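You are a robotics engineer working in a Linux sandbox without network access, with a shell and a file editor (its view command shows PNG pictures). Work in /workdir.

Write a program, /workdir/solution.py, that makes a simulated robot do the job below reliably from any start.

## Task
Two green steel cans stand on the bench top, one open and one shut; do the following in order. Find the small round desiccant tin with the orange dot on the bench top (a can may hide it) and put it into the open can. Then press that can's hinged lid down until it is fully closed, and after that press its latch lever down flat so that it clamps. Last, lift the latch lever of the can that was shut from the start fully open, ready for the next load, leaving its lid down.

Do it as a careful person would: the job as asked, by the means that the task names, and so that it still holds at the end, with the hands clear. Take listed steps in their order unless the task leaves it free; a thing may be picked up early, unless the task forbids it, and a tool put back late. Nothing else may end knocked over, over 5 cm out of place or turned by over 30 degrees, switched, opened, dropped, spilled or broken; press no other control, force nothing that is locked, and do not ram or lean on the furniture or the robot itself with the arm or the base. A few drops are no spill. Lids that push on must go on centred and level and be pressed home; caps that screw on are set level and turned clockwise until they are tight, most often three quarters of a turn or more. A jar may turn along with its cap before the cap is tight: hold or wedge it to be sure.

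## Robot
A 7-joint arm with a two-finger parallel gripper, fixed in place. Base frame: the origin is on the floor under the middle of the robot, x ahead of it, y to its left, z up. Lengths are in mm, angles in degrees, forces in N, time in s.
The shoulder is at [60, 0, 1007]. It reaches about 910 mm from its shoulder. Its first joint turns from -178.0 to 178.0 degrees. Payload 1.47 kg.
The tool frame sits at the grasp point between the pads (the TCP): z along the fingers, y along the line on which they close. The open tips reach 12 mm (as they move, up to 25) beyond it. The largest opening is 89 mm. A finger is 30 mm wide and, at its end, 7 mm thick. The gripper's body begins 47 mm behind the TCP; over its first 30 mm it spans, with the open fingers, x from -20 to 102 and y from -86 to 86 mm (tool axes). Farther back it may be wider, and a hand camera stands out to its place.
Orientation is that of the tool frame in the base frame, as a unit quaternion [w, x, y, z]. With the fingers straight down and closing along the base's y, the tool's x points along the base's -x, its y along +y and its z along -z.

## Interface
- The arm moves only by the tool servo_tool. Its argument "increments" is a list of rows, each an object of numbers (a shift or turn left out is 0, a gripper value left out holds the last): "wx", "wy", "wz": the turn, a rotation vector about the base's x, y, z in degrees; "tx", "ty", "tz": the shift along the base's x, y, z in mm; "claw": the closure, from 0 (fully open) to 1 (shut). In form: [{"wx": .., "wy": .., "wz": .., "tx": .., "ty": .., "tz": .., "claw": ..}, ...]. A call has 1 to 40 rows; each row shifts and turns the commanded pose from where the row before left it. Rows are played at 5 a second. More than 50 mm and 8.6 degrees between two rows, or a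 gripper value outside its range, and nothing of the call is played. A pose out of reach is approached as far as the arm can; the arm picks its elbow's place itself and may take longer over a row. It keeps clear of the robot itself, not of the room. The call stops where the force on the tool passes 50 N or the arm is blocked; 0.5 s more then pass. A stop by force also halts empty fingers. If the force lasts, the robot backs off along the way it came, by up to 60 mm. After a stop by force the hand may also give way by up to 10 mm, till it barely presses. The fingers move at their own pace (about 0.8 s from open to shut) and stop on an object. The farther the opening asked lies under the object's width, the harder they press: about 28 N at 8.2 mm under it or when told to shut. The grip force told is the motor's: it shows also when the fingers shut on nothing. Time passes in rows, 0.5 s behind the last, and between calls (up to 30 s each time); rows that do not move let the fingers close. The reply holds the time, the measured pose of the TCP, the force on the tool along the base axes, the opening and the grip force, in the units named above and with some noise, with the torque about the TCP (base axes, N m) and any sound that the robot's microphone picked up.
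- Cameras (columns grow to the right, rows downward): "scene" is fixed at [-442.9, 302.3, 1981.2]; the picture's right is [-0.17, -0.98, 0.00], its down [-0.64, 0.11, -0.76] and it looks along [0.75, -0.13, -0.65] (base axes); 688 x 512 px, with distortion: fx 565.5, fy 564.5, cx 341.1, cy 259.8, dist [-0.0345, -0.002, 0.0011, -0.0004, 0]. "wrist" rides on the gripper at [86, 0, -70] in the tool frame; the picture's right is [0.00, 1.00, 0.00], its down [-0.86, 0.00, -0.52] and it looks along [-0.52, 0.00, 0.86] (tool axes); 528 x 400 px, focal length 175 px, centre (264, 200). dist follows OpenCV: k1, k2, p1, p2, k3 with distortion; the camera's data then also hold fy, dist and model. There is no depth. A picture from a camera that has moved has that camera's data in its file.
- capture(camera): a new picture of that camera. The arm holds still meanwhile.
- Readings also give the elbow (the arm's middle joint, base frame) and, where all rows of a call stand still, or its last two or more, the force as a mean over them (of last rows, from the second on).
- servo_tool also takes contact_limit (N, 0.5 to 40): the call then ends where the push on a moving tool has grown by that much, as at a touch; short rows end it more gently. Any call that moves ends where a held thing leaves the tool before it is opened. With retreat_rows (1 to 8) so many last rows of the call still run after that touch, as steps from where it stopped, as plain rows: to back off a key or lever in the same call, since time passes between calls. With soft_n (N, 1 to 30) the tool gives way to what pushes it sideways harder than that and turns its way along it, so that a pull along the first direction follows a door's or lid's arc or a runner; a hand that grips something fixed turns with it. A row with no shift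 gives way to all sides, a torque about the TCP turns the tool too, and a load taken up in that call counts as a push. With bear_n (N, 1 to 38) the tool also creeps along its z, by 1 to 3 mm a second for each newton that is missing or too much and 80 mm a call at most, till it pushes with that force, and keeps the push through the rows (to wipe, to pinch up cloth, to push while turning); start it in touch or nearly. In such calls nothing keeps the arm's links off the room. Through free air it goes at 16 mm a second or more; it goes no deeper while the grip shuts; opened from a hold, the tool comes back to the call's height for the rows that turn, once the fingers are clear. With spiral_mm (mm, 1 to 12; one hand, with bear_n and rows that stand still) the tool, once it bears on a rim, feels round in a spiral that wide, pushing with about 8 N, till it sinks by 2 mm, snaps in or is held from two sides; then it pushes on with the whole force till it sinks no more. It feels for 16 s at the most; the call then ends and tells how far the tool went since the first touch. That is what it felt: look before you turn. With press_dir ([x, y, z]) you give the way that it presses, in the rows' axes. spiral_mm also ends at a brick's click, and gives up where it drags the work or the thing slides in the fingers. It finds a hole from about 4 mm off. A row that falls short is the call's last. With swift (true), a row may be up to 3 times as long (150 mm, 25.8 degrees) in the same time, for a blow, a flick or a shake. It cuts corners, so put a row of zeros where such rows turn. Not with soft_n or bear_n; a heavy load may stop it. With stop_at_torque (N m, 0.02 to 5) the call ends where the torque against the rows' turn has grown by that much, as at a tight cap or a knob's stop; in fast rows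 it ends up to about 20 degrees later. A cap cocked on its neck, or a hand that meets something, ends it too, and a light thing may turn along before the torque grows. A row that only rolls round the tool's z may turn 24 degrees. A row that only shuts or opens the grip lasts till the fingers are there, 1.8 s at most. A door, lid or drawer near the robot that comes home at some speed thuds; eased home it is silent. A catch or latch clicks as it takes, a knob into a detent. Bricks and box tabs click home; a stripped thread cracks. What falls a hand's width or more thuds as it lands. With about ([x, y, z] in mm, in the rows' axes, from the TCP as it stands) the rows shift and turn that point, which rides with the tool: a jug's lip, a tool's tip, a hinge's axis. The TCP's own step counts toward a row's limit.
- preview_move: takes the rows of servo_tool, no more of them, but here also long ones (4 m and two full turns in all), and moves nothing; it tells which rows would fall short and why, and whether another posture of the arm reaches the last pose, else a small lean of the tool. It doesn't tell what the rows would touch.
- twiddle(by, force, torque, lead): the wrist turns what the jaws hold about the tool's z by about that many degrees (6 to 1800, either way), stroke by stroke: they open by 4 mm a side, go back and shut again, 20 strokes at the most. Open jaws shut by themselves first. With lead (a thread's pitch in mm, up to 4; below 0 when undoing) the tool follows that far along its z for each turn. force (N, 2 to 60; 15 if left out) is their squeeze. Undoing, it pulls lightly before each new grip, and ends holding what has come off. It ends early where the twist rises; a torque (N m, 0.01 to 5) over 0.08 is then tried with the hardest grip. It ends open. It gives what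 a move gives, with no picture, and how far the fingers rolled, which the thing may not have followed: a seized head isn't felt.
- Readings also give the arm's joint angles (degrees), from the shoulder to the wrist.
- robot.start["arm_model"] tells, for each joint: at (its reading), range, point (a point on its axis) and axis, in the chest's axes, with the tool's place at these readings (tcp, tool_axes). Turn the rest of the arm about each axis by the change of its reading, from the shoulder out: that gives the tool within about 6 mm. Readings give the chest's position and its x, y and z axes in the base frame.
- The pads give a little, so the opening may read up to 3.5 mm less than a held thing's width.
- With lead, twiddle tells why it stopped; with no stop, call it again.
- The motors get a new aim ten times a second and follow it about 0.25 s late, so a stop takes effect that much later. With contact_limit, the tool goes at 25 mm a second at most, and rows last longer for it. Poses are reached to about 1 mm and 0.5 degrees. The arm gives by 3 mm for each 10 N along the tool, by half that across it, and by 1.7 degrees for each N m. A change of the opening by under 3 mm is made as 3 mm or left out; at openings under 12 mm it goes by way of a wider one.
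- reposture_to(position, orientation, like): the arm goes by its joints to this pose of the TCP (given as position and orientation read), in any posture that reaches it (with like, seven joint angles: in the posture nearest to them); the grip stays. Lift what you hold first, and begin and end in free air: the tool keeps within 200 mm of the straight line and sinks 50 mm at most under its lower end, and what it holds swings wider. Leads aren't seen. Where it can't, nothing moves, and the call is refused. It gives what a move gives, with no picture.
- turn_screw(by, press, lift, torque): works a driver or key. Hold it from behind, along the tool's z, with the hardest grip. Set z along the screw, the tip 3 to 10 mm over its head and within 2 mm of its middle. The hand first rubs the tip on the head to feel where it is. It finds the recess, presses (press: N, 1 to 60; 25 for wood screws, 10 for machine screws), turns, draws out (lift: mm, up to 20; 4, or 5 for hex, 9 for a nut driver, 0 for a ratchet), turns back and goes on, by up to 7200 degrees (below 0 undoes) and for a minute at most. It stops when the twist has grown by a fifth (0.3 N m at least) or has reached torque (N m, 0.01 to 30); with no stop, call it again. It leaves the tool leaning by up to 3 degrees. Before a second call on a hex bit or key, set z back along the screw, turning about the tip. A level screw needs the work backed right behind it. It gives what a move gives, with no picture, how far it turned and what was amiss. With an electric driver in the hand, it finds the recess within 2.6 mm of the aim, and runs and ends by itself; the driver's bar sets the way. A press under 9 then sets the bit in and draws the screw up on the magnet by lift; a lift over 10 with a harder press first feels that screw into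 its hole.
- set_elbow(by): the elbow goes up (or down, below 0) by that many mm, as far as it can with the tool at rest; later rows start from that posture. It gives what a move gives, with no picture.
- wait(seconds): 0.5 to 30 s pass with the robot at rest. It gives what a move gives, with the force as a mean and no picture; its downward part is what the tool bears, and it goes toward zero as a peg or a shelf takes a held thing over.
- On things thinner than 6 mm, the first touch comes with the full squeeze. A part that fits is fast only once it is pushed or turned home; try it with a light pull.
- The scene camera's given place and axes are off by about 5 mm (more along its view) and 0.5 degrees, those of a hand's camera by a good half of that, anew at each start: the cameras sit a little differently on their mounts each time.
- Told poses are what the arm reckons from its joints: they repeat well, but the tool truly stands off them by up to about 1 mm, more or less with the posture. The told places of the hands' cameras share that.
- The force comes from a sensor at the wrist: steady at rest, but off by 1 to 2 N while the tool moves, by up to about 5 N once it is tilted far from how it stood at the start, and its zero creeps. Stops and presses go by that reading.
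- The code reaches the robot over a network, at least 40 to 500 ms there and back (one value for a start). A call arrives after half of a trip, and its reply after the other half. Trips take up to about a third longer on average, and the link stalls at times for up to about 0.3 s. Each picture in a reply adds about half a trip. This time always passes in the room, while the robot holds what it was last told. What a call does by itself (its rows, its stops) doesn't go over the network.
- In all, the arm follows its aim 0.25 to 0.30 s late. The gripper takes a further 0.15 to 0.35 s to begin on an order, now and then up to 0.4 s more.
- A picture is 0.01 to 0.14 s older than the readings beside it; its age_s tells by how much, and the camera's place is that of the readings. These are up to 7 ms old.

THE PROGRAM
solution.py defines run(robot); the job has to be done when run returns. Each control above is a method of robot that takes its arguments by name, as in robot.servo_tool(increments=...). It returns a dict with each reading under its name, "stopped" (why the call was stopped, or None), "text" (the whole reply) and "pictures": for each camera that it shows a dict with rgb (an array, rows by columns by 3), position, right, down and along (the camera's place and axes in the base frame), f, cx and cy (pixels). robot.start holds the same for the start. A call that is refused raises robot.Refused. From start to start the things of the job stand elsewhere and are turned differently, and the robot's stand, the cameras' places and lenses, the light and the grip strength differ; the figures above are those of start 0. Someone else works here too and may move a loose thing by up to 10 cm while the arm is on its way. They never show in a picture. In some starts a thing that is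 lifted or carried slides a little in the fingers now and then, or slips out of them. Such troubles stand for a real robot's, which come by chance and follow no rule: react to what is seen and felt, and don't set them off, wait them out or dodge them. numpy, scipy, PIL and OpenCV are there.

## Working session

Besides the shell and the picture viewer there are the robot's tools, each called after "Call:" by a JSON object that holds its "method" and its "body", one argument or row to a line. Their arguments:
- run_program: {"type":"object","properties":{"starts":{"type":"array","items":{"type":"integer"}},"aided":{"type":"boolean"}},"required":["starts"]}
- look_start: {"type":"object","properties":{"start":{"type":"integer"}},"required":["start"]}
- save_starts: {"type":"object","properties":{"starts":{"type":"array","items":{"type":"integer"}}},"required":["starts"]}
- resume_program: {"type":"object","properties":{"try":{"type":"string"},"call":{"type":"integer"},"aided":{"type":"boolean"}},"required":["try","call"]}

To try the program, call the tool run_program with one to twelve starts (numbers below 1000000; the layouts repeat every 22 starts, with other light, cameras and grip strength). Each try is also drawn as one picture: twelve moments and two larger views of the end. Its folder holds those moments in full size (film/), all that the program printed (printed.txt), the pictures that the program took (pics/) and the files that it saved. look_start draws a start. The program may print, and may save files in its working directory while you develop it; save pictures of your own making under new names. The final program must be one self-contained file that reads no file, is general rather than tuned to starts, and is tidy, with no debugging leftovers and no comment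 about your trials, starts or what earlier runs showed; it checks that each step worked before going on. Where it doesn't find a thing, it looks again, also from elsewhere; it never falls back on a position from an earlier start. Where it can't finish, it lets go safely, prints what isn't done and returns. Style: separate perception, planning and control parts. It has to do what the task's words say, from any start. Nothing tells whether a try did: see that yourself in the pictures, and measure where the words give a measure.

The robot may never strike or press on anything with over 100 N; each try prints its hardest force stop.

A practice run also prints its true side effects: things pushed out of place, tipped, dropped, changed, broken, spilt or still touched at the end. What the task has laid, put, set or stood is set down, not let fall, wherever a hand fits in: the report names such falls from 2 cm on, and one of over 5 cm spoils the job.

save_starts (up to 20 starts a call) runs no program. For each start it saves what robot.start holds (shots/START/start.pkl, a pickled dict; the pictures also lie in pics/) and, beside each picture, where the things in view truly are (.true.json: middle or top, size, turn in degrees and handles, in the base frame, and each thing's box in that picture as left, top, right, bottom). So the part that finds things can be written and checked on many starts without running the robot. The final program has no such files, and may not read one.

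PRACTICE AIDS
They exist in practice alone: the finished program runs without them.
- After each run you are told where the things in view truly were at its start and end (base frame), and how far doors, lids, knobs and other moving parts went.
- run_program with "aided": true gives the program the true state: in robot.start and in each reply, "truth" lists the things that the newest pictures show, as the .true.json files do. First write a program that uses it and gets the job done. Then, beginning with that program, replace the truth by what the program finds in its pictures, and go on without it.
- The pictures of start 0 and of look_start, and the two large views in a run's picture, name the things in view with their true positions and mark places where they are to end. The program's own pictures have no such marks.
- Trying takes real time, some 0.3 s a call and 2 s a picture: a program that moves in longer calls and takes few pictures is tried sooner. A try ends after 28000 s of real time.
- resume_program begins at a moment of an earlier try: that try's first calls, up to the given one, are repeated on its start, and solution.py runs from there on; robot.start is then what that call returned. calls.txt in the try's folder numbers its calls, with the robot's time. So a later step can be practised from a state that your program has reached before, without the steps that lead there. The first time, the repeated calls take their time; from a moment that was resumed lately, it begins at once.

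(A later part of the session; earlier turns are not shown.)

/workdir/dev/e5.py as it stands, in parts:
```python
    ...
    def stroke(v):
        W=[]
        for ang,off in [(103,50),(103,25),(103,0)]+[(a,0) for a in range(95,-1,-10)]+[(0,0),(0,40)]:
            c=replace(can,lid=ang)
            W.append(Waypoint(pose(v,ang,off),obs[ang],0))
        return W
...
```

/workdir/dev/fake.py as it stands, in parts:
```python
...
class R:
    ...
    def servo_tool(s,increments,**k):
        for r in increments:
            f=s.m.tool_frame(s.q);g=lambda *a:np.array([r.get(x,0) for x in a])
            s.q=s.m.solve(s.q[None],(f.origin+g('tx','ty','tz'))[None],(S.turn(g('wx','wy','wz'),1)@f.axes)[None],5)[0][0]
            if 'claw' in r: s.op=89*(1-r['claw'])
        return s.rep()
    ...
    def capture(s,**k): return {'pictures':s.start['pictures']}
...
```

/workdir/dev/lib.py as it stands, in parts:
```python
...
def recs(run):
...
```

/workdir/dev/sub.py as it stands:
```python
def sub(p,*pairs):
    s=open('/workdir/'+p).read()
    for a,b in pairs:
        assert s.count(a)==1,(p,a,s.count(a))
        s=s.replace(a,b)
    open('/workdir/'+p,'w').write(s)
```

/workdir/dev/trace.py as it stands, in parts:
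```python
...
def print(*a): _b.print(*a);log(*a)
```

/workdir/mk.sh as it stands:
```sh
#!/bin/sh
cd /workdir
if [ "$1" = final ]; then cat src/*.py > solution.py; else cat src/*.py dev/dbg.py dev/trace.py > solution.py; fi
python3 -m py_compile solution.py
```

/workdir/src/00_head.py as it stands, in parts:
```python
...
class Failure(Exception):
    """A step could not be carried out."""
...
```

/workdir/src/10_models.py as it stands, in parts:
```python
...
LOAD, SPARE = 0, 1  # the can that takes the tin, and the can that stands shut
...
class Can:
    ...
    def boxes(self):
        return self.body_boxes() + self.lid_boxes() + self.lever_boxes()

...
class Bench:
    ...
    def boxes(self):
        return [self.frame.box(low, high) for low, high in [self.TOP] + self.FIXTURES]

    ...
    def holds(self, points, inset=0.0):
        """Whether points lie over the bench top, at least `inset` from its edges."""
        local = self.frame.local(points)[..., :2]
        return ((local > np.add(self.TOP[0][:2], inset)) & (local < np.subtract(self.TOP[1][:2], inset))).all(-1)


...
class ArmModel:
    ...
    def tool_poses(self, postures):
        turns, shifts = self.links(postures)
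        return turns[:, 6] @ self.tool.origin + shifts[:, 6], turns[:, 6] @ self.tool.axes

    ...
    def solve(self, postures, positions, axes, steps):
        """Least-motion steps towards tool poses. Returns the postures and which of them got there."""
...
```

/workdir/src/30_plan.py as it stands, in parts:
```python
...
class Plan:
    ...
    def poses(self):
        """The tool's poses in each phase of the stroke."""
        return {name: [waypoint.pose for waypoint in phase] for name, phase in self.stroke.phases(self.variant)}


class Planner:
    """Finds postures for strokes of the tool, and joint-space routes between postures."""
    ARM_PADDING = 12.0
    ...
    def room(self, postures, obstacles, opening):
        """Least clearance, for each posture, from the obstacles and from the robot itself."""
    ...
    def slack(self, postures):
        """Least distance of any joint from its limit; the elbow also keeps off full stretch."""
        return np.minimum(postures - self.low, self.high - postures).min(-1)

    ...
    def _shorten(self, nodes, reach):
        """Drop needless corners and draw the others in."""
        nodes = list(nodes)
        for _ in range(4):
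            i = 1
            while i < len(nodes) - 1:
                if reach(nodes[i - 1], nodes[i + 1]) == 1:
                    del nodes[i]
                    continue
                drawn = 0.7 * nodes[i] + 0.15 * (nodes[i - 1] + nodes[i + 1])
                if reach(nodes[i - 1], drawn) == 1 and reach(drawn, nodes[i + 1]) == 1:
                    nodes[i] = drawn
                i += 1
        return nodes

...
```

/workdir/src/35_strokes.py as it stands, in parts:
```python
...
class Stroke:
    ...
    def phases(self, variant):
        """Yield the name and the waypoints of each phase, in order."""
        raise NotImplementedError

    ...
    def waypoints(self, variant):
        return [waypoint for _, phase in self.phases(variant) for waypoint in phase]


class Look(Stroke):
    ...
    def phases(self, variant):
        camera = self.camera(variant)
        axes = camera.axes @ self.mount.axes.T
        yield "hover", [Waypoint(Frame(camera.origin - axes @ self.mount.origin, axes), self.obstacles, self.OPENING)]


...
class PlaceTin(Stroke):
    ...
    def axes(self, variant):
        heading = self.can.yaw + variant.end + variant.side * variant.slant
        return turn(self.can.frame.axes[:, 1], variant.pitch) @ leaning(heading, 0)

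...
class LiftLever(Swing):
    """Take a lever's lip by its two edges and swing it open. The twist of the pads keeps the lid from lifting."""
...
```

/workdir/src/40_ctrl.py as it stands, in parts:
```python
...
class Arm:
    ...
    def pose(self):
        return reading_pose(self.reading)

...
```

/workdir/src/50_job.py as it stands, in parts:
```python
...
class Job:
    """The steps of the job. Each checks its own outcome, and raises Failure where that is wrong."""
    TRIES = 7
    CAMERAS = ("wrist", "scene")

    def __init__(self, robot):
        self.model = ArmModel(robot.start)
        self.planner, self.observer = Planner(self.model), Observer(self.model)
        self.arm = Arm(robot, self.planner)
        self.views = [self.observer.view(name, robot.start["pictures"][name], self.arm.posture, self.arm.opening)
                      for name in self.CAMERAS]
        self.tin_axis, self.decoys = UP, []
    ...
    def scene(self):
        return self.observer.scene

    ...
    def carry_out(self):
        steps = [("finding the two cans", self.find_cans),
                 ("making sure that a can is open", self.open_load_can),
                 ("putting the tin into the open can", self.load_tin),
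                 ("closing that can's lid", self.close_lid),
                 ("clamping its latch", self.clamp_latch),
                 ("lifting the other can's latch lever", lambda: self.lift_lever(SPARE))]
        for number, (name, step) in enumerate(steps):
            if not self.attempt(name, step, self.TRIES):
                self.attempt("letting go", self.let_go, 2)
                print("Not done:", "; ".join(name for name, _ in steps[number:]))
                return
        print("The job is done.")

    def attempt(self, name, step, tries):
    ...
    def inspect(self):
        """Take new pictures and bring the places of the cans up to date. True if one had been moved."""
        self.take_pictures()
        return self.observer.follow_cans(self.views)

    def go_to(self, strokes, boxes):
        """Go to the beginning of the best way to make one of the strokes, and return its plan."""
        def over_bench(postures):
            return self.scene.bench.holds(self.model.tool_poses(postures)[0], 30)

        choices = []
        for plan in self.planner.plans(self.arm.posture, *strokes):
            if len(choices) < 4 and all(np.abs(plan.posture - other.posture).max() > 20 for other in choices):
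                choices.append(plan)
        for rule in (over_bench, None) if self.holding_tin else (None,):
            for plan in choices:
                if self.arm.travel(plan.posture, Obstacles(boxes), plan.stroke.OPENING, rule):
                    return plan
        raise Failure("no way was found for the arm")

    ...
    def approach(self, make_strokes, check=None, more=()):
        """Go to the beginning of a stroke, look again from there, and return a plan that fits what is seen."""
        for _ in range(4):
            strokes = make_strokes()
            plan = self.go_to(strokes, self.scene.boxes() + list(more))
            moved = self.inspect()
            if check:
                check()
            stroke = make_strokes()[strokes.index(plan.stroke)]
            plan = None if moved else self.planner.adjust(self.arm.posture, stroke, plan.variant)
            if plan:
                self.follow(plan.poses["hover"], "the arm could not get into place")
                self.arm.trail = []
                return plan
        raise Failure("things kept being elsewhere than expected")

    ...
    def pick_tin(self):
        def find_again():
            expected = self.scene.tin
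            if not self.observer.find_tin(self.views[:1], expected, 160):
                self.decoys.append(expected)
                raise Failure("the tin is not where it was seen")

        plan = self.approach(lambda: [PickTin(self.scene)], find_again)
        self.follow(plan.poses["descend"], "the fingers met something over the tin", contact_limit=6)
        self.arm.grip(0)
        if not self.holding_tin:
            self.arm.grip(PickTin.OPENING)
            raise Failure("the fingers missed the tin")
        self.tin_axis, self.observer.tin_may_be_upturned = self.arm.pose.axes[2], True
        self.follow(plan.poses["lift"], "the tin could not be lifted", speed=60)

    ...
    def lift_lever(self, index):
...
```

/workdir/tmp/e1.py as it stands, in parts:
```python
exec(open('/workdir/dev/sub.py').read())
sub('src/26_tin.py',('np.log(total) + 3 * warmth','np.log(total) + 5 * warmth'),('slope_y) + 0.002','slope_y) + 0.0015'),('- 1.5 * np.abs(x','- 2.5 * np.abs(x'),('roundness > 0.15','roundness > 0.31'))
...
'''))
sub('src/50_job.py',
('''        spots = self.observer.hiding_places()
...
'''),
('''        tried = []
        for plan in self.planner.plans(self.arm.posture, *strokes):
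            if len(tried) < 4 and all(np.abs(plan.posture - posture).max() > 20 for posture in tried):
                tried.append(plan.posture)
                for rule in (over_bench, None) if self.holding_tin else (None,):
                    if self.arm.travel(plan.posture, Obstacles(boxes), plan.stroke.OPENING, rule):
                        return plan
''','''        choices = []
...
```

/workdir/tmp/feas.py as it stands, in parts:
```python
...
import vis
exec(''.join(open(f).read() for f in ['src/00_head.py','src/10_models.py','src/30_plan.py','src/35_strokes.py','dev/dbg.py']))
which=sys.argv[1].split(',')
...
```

```bash
cd /workdir && sed -n 102,130p runs/029_start120/trace.txt | cut -c1-200; cat dev/lib.py | head -60
```

```text
While lifting the other can's latch lever: things kept being elsewhere than expected
  plans 259 0.4s Look dista=284 eleva=52 azimu=-174 roll=33 dip=28 room 105.6 score 77 [72, -39, -37, 118, -44, 61, -20]
#90 servo t173 [ 449.5  199.3 1021.5] F [-0.4 -0.2  0.2] op 88.5 0.1 q [72, -36, -30, 154, -94, 49, -75]   []
#91 repos t174 [ 467.   206.3 1100.8] F [-0.3 -0.6  0.2] op 88.5 0.0 q [71, -37, -27, 143, -78, 51, -62]  dq 2  []
#92 repos t176 [ 517.7  113.8 1207.8] F [ 0.1 -0.3  0.1] op 88.5 0.0 q [68, -37, -36, 118, -41, 59, -21]  dq 4  []
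  follow 2.7s  [ 464.8  -60.4 -108.8] lid 0 +-0.8 [671.7 199.  180. ] lid 0 +-0.7 cam [-0.4 -1.4  5.4]
  plans 322 0.8s LiftLever lean=60 roll=0 room 12.0 score 64 [72, -37, -31, 154, -95, 49, 105]
#95 servo t181 [ 517.2  113.9 1207.9] F [-0.3 -0.2  0.2] op 79.5 0.1 q [68, -37, -36, 118, -41, 59, -21]   []
#96 repos t184 [ 437.7  238.7 1109.1] F [-0.3 -0.2  0.2] op 79.5 0.1 q [69, -44, -28, 148, -80, 36, 68]  dq 4  []
#97 repos t185 [ 449.3  199.3 1021.1] F [-0.5 -0.1  0.4] op 79.5 0.1 q [68, -36, -28, 154, -95, 47, 106]  dq 4  []
  follow 2.7s  [ 465.   -60.8 -108.8] lid 0 +-0.9 [ 672.   198.4 -179.9] lid 0 +-0.7 cam [-0.4 -1.3  5.5]
  adjust LiftLever lean=60 roll=0 room 12.0 score 68 [68, -36, -28, 154, -94, 47, 105]
#100 servo t189 [ 449.6  198.4 1021.2] F [-0.5 -0.1  0.3] op 79.5 0.0 q [68, -36, -28, 154, -95, 47, 105]   []
#101 servo t192 [492.9 198.  996.2] F [-0.5 -0.3  0. ] op 79.5 0.2 q [68, -24, -35, 148, -104, 39, 113]   []
#102 servo t194 [492.4 198.9 996. ] F [0.  2.5 0.1] op 56.0 23.2 q [68, -24, -35, 149, -104, 39, 113]   []
#103 servo t199 [ 445.9  197.7 1065.5] F [-3.2 -2.6 -2.2] op 56.0 22.6 q [84, 18, -73, 90, 21, 104, 10]   []
#104 servo t200 [ 446.1  197.9 1064.2] F [-1.1 -1.9 -2.3] op 56.0 22.8 q [83, 18, -73, 90, 21, 104, 10]   []
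#105 servo t201 [ 446.   197.8 1063.4] F [-1.  -1.4 -2.5] op 56.0 22.8 q [84, 18, -73, 90, 21, 104, 10]   []
#106 servo t202 [ 446.   197.8 1063. ] F [-0.3 -1.4 -1.6] op 56.0 23.1 q [83, 18, -72, 90, 21, 104, 10]   []
#107 servo t202 [ 446.2  197.9 1062.7] F [-1.7 -0.9  1.3] op 56.0 22.6 q [84, 18, -72, 90, 21, 104, 10]   []
#108 servo t204 [ 446.3  197.9 1062.7] F [-0.3 -0.1 -0.1] op 79.5 0.0 q [84, 18, -72, 90, 21, 104, 10]   []
#109 servo t205 [ 458.6  198.1 1095. ] F [-0.5 -0.2 -0.1] op 79.5 0.1 q [76, 22, -69, 81, 24, 111, 9]   []
  plans 351 0.3s Look dista=281 eleva=61 azimu=-285 roll=-78 dip=12 room 128.5 score 78 [82, 20, -65, 62, 8, 112, -44]
#110 servo t207 [ 458.5  198.1 1094.9] F [-0.5 -0.2  0. ] op 88.5 0.0 q [76, 22, -69, 81, 24, 111, 9]   []
#111 repos t208 [ 462.8  242.1 1209.3] F [-0.2 -0.1  0. ] op 88.5 0.1 q [79, 18, -60, 61, 6, 112, -42]  dq 6  []
  follow 2.1s  [ 464.6  -60.8 -109. ] lid 0 +-1.0 [672.4 198.4 179.9] lid 0 +-0.9 cam [-0.4 -1.3  5.6]
  lever 1 70.0 179.8811930702251
The job is done.
refused 0
import sys,time,glob,pickle;sys.path.insert(0,'/workdir/dev')
import vis
exec(''.join(open(f).read() for f in sorted(glob.glob('/workdir/src/*.py'))+['/workdir/dev/dbg.py']))
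SAVED=sorted(int(p.split('/')[-1]) for p in glob.glob('/workdir/shots/*'))
def start_views(s):
    st=vis.load(s);m=ArmModel(st)
    return st,m,[View(n,st['pictures'][n],m,np.array(st['joint angles']),st['opening']) for n in('scene','wrist')]
def full_truth(s):
    T=true_things(vis.truth(s))
    if s>21:
        T0=true_things(vis.truth(s%22));T={**T0,**T}
    return T
def show(v,cans=(),k=1,paint=False,col=(0,0,255)):
    im=np.clip(v.rgb*220,0,255).astype(np.uint8)[:,:,::-1].copy();im=(255*(im/255.)**.75).astype(np.uint8)
    if paint: im=cv2.cvtColor(((v.paint+1)*127).astype(np.uint8),cv2.COLOR_GRAY2BGR)
    im=cv2.resize(im,None,fx=k,fy=k,interpolation=cv2.INTER_CUBIC)
    for c in cans:
        for b in c.outline_boxes():
            C=np.array([b.centre+b.axes@(b.half*[i,j,l]) for i in(-1,1) for j in(-1,1) for l in(-1,1)])
            for i in range(8):
                for d in(1,2,4):
                    if not i&d:
                        for u in (v.project(np.linspace(C[i],C[i|d],30))+.5)*k:
                            if 0<=u[0]<im.shape[1] and 0<=u[1]<im.shape[0]: im[int(u[1]),int(u[0])]=col
    return im
def sheet(ims,cols,out='/workdir/tmp/a.png'):
    h=max(i.shape[0] for i in ims);w=max(i.shape[1] for i in ims)
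    ims=[np.pad(i,((0,h-i.shape[0]),(0,w-i.shape[1]),(0,0))) for i in ims]
    while len(ims)%cols: ims.append(ims[0]*0)
    cv2.imwrite(out,np.vstack([np.hstack(ims[i:i+cols]) for i in range(0,len(ims),cols)]))
def run_views(run,s):
    import re,os
    st,m,V=start_views(s);L=[]
    for l in open(f'/workdir/runs/{run}/printed.txt'):
        g=re.search(r' op ([\d.-]+) [\d.-]+ q \[([^\]]*)\]',l)
        if g: L.append((np.array(list(map(float,g.group(2).split(',')))),float(g.group(1))))
    out=[]
    C=np.array([m.tool_frame(q).point([86,0,-70]) for q,_ in L]);D=np.array([m.tool_frame(q).axes@[-.52,0,.855] for q,_ in L])
    for f in sorted(glob.glob(f'/workdir/runs/{run}/pics/*_wrist.png'))[1:]:
        p=vis.loadpic(f[:-4]);i=np.argmin(np.linalg.norm(C-p['position'],axis=1)+300*np.linalg.norm(D-p['along'],axis=1))
        v=View('wrist',p,m,L[i][0],L[i][1],V[1].white);v.id=os.path.basename(f)[:3];out.append(v)
    return st,m,V,out
def recs(run):
    R,st=pickle.load(open(f'/workdir/runs/{run}/rec.pkl','rb'))
    files={n:sorted(glob.glob(f'/workdir/runs/{run}/pics/*_{n}.png')) for n in('wrist','scene')}
    st['pictures']={n:vis.loadpic(files[n][0][:-4]) for n in files};m=ArmModel(st)
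    for r in R:
        o=Observer(m);t=o.tracker=Tracker([Can(*c) for c in r['shapes']]);t.state=r['state'].copy();t.covariance=r['cov'].copy()
        o.bench=Bench(t.can(1));o.bench.frame=Frame(*r['bench'])
        V=[]
        for n,k,q,op,w in r['views']:
            o.whites[n]=w;v=o.view(n,vis.loadpic(files[n][k][:-4]),q,op);v.id=files[n][k].split('/')[-1][:3];V.append(v)
        yield o,V,r['truth']
def true_cans(T,scene):
    out=[None,None]
    for t in T:
        if t['name']=='can lid' or (t['name']=='can latch' and t['pivot'][2]<1070):
            u=np.cross(UP,unit(t['axis']));c=np.array(t['pivot'])+(150.5 if t['name']=='can lid' else -155)*u
            k=int(np.argmin([np.linalg.norm(c[:2]-s.place[:2]) for s in scene.cans]))
            if out[k] is None or t['name']=='can lid': out[k]=Can(c[0],c[1],np.degrees(np.arctan2(u[1],u[0])))
```

```bash
cd /workdir && cat > tmp/t1.py <<'EOF'
exec(open('dev/lib.py').read())
R=list(recs('029_start120'))
o=R[-4][0];m=o.model;P=Planner(m);print(m.low,m.high)
sc=o.scene;print(sc.cans)
S=LiftLever(sc,1);v=SimpleNamespace(lean=60.,roll=180)
for q in ([72,-36,-30,154,-94,49,-75],[76,-38,-34,154,-96,52,-75]):
    q=np.array([q],float)
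    for w in S.waypoints(v):
        q2,ok=m.solve(q,w.pose.origin[None],w.pose.axes[None],4)
        print(q2.round(),ok,np.abs(q2-q).max().round(),P.room(q2,w.obstacles,w.opening).round(1),P.slack(q2).round(1));q=q2
    print()
EOF
python3 tmp/t1.py
```

```text
[-175. -116. -175.   -3. -175.  -95. -175.] [175. 118. 175. 181. 175. 178. 175.]
(Can(x=465.2125731932012, y=-60.72537914935127, yaw=-108.81428445628656, lid=0.0, lever=0.0), Can(x=671.8831134319233, y=198.6123306533866, yaw=179.96478790540186, lid=0.0, lever=0.0))
[[ 72. -36. -30. 154. -95.  49. -75.]] [ True] 1.0 [24.6] [26.9]
[[  72.  -31.  -34.  152. -100.   45.  -71.]] [ True] 5.0 [17.6] [29.4]
[[  73.  -26.  -38.  149. -104.   41.  -68.]] [ True] 6.0 [12.] [32.4]
[[ 74. -27. -40. 144. -72.  40. -97.]] [ True] 32.0 [16.6] [37.4]
[[  78.  -29.  -42.  140.  -57.   46. -110.]] [ True] 15.0 [17.5] [41.3]
[[  82.  -28.  -44.  134.  -44.   54. -119.]] [ True] 12.0 [17.4] [46.8]
[[  86.  -26.  -48.  127.  -34.   62. -127.]] [ True] 11.0 [18.7] [47.9]
[[  90.  -22.  -53.  120.  -24.   70. -134.]] [ True] 10.0 [18.7] [40.8]
[[  96.  -16.  -61.  111.  -13.   79. -142.]] [ True] 11.0 [18.7] [33.1]
[[ 102.   -1.  -77.  101.    4.   89. -155.]] [ True] 17.0 [18.7] [19.9]
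[[  87.   26.  -82.   89.   27.  107. -175.]] [ True] 27.0 [18.7] [0.]
[[  87.   26.  -82.   89.   27.  107. -175.]] [ True] 0.0 [29.2] [0.]
[[  79.   27.  -78.   79.   28.  114. -175.]] [ True] 10.0 [48.7] [0.]

[[ 76. -38. -34. 154. -96.  52. -75.]] [ True] 0.0 [24.6] [26.8]
[[  77.  -33.  -38.  152. -100.   48.  -72.]] [ True] 5.0 [17.6] [29.3]
[[  78.  -28.  -43.  149. -105.   44.  -68.]] [ True] 5.0 [12.] [32.2]
[[ 79. -30. -44. 143. -74.  43. -96.]] [ True] 31.0 [16.6] [37.7]
[[  82.  -31.  -45.  139.  -59.   49. -108.]] [ True] 14.0 [17.5] [41.7]
[[  87.  -31.  -48.  134.  -47.   56. -117.]] [ True] 12.0 [17.4] [47.2]
[[  91.  -29.  -51.  127.  -37.   64. -125.]] [ True] 10.0 [18.7] [50.3]
[[  96.  -25.  -57.  119.  -27.   71. -131.]] [ True] 10.0 [18.7] [43.5]
[[ 102.  -20.  -66.  111.  -17.   80. -139.]] [ True] 10.0 [18.7] [36.4]
[[ 116.   -9.  -86.  101.   -3.   89. -149.]] [ True] 20.0 [18.7] [26.3]
[[ 144.  -16. -111.   91.   -4.  100. -146.]] [ True] 28.0 [18.7] [28.9]
[[ 144.  -16. -111.   91.   -4.  100. -146.]] [ True] 0.0 [29.2] [28.9]
[[ 149.  -21. -113.   81.   -7.  107. -143.]] [ True] 10.0 [48.7] [25.7]
```

```bash
cd /workdir && sed -n 18,25p runs/029_start114/calls.txt; cat > solution.py <<'EOF'
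import numpy as np
from scipy.spatial.transform import Rotation
def tin(r):
    return [(t['centre'],t.get('tilt')) for t in r.get('truth',[]) if 'desiccant' in t['name']]
def run(robot):
    r=robot.start;w,x,y,z=r['orientation'];A=Rotation.from_quat([x,y,z,w]).as_matrix()
    c=robot.capture(camera='wrist');print(r['position'],r['opening'],r['grasp_force'],tin(c),A.round(2).tolist())
    for k in range(8):
        d=-A[:,2]*10
        r=robot.servo_tool(increments=[dict(tx=d[0],ty=d[1],tz=d[2])])
        c=robot.capture(camera='wrist')
        print(r['time'],r['position'],r['opening'],r['grasp_force'],r['stopped'],tin(c))
EOF
```

```text
18 36.8 s capture
19 37.2 s capture
20 40.7 s servo_tool
21 44.4 s servo_tool
22 46.6 s servo_tool
23 48.6 s servo_tool
24 52.0 s servo_tool
25 52.3 s capture
```

Call:
{"method": "resume_program", "body": {
  "try": "029_start114",
  "call": 22,
  "aided": true
}}

```text
start 114: the program ran to its end; ended at 60 s after 17 calls; force stops 0; side effects: none; picture: runs/030_start114/film.png
truly, at the start (base frame, mm): orange-dot desiccant tin middle [741.0, -222.0, 887.0], turned 14.0 degrees; waiting unmarked steel can top [418.0, 132.0, 883.0], turned -137.0 degrees; can lid middle [289.0, 272.0, 1209.0], turned to 103.0 degrees (shut 0.0, open 103.0); can latch middle [267.0, 295.0, 1401.0], turned to 70.0 degrees (shut 0.0, open 70.0); can latch middle [220.0, 432.0, 1022.0], turned to -0.0 degrees (shut 0.0, open 70.0); waiting unmarked steel can middle [421.0, 129.0, 971.0], turned -137.0 degrees
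truly, at the end (base frame, mm): orange-dot desiccant tin middle [737.0, -224.0, 887.0], turned 13.0 degrees; waiting unmarked steel can top [418.0, 132.0, 883.0], turned -137.0 degrees; can lid middle [289.0, 272.0, 1209.0], turned to 103.0 degrees (shut 0.0, open 103.0); can latch middle [267.0, 295.0, 1401.0], turned to 70.0 degrees (shut 0.0, open 70.0); can latch middle [220.0, 432.0, 1022.0], turned to -0.0 degrees (shut 0.0, open 70.0); brass cartridge middle [921.0, -13.0, 893.0], turned 48.0 degrees; brass cartridge middle [936.0, 3.0, 893.0], turned 48.0 degrees; brass cartridge middle [951.0, 18.0, 893.0], turned 48.0 degrees; brass cartridge middle [779.0, 129.0, 893.0], turned 48.0 degrees; brass cartridge middle [966.0, 33.0, 893.0], turned 48.0 degrees; brass cartridge middle [982.0, 48.0, 893.0], turned 48.0 degrees; brass cartridge middle [810.0, 159.0, 893.0], turned 48.0 degrees; brass cartridge middle [795.0, 144.0, 893.0], turned 48.0 degrees; brass cartridge middle [997.0, 64.0, 893.0], turned 48.0 degrees; full wooden tray middle [997.0, 64.0, 893.0], turned -45.0 degrees; right bench drawer middle [565.0, 70.0, 752.0], slid to 0.0 (shut 0.0, open 360.0)
truly, parts that move: can lid turns from 0 (shut) to 103 (open) degrees: 103 at the start, 103 to 103 on the way, 103 at the end; can latch turns from 0 (shut) to 70 (open) degrees: 70 at the start, 70 to 70 on the way, 70 at the end; can latch turns from 0 (shut) to 70 (open) degrees: -0 at the start, -0 to -0 on the way, -0 at the end; can lid turns from 0 (shut) to 103 (open) degrees: 103 at the start, 103 to 103 on the way, 103 at the end; can lid turns from 0 (shut) to 103 (open) degrees: -0 at the start, -0 to -0 on the way, -0 at the end; right bench drawer slides from 0 (shut) to 360 (open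) mm: 0 at the start, 0 to 0 on the way, 0 at the end
[739.6, -223.4, 906.7] 51.9 20.1 [([741.0, -224.0, 887.0], 0)] [[0.97, -0.22, 0.13], [-0.22, -0.97, -0.03], [0.14, -0.0, -0.99]]
48.3 [737.6, -222.9, 915.1] 51.9 19.5 None [([739.0, -223.0, 896.0], 0)]
50.3 [737.1, -222.8, 925.9] 48.0 2.0 None [([737.0, -224.0, 887.0], 0)]
51.8 [736.5, -222.5, 927.8] 0.0 11.5 stopped in row 1: the held thing left the tool; the commanded pose is now the measured one [([737.0, -224.0, 887.0], 0)]
53.5 [734.9, -221.7, 937.5] 0.0 11.4 None [([737.0, -224.0, 887.0], 0)]
55.1 [733.1, -222.0, 947.4] 0.0 11.6 None [([737.0, -224.0, 887.0], 0)]
56.6 [732.7, -221.5, 957.9] 0.0 11.7 None [([737.0, -224.0, 887.0], 0)]
58.2 [730.8, -221.8, 967.1] 0.0 11.5 None [([737.0, -224.0, 887.0], 0)]
59.8 [729.8, -220.7, 977.2] 0.0 11.3 None [([737.0, -224.0, 887.0], 0)]
```

```bash
cd /workdir && python3 - <<'EOF'
exec(open('dev/sub.py').read())
sub('src/50_job.py',
('''    TRIES = 7
    CAMERAS''','''    CAMERAS'''),
('''        steps = [("finding the two cans", self.find_cans),
                 ("making sure that a can is open", self.open_load_can),
                 ("putting the tin into the open can", self.load_tin),
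                 ("closing that can's lid", self.close_lid),
                 ("clamping its latch", self.clamp_latch),
                 ("lifting the other can's latch lever", lambda: self.lift_lever(SPARE))]
        for number, (name, step) in enumerate(steps):
            if not self.attempt(name, step, self.TRIES):
                self.attempt("letting go", self.let_go, 2)
                print("Not done:", "; ".join(name for name, _ in steps[number:]))
                return
''','''        steps = [("finding the two cans", self.find_cans, 6),
                 ("making sure that a can is open", self.open_load_can, 6),
                 ("putting the tin into the open can", self.load_tin, 16),
                 ("closing that can's lid", self.close_lid, 6),
                 ("clamping its latch", self.clamp_latch, 6),
                 ("lifting the other can's latch lever", lambda: self.lift_lever(SPARE), 6)]
        for number, (name, step, tries) in enumerate(steps):
            if not self.attempt(name, step, tries):
                self.attempt("letting go", self.let_go, 2)
                print("Not done:", "; ".join(name for name, _, _ in steps[number:]))
                return
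'''),
('''    def go_to(self, strokes, boxes):
        """Go to the beginning of the best way to make one of the strokes, and return its plan."""
        def over_bench(postures):
            return self.scene.bench.holds(self.model.tool_poses(postures)[0], 30)

        choices = []
        for plan in self.planner.plans(self.arm.posture, *strokes):
            if len(choices) < 4 and all(np.abs(plan.posture - other.posture).max() > 20 for other in choices):
                choices.append(plan)
''','''    def go_to(self, strokes, boxes, tried=()):
        """Go to the beginning of the best way to make one of the strokes, and return its plan.

        Ways that resemble more than one of the plans in `tried` come last.
        """
        def over_bench(postures):
            return self.scene.bench.holds(self.model.tool_poses(postures)[0], 30)

        plans, choices = self.planner.plans(self.arm.posture, *strokes), []
        for plan in sorted(plans, key=lambda plan: sum(map(plan.resembles, tried)) > 1):
            if len(choices) < 4 and not any(map(plan.resembles, choices)):
                choices.append(plan)
'''),
('''        for _ in range(4):
            strokes = make_strokes()
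            plan = self.go_to(strokes, self.scene.boxes() + list(more))
            moved = self.inspect()
''','''        tried = []
        for _ in range(5):
            strokes = make_strokes()
            plan = self.go_to(strokes, self.scene.boxes() + list(more), tried)
            tried.append(plan)
            moved = self.inspect()
'''),
('''"the fingers met something over the tin", contact_limit=6)''','''"the fingers met something over the tin", contact_limit=4)'''),
('''raise Failure("things kept being elsewhere than expected")''','''raise Failure("no stroke fitted what was seen from nearby")'''),
)
sub('src/30_plan.py',
('''        return {name: [waypoint.pose for waypoint in phase] for name, phase in self.stroke.phases(self.variant)}
''','''        return {name: [waypoint.pose for waypoint in phase] for name, phase in self.stroke.phases(self.variant)}

    def resembles(self, other):
        return np.abs(self.posture - other.posture).max() < 20
'''))
EOF
./mk.sh
```

```text
(no output)
```

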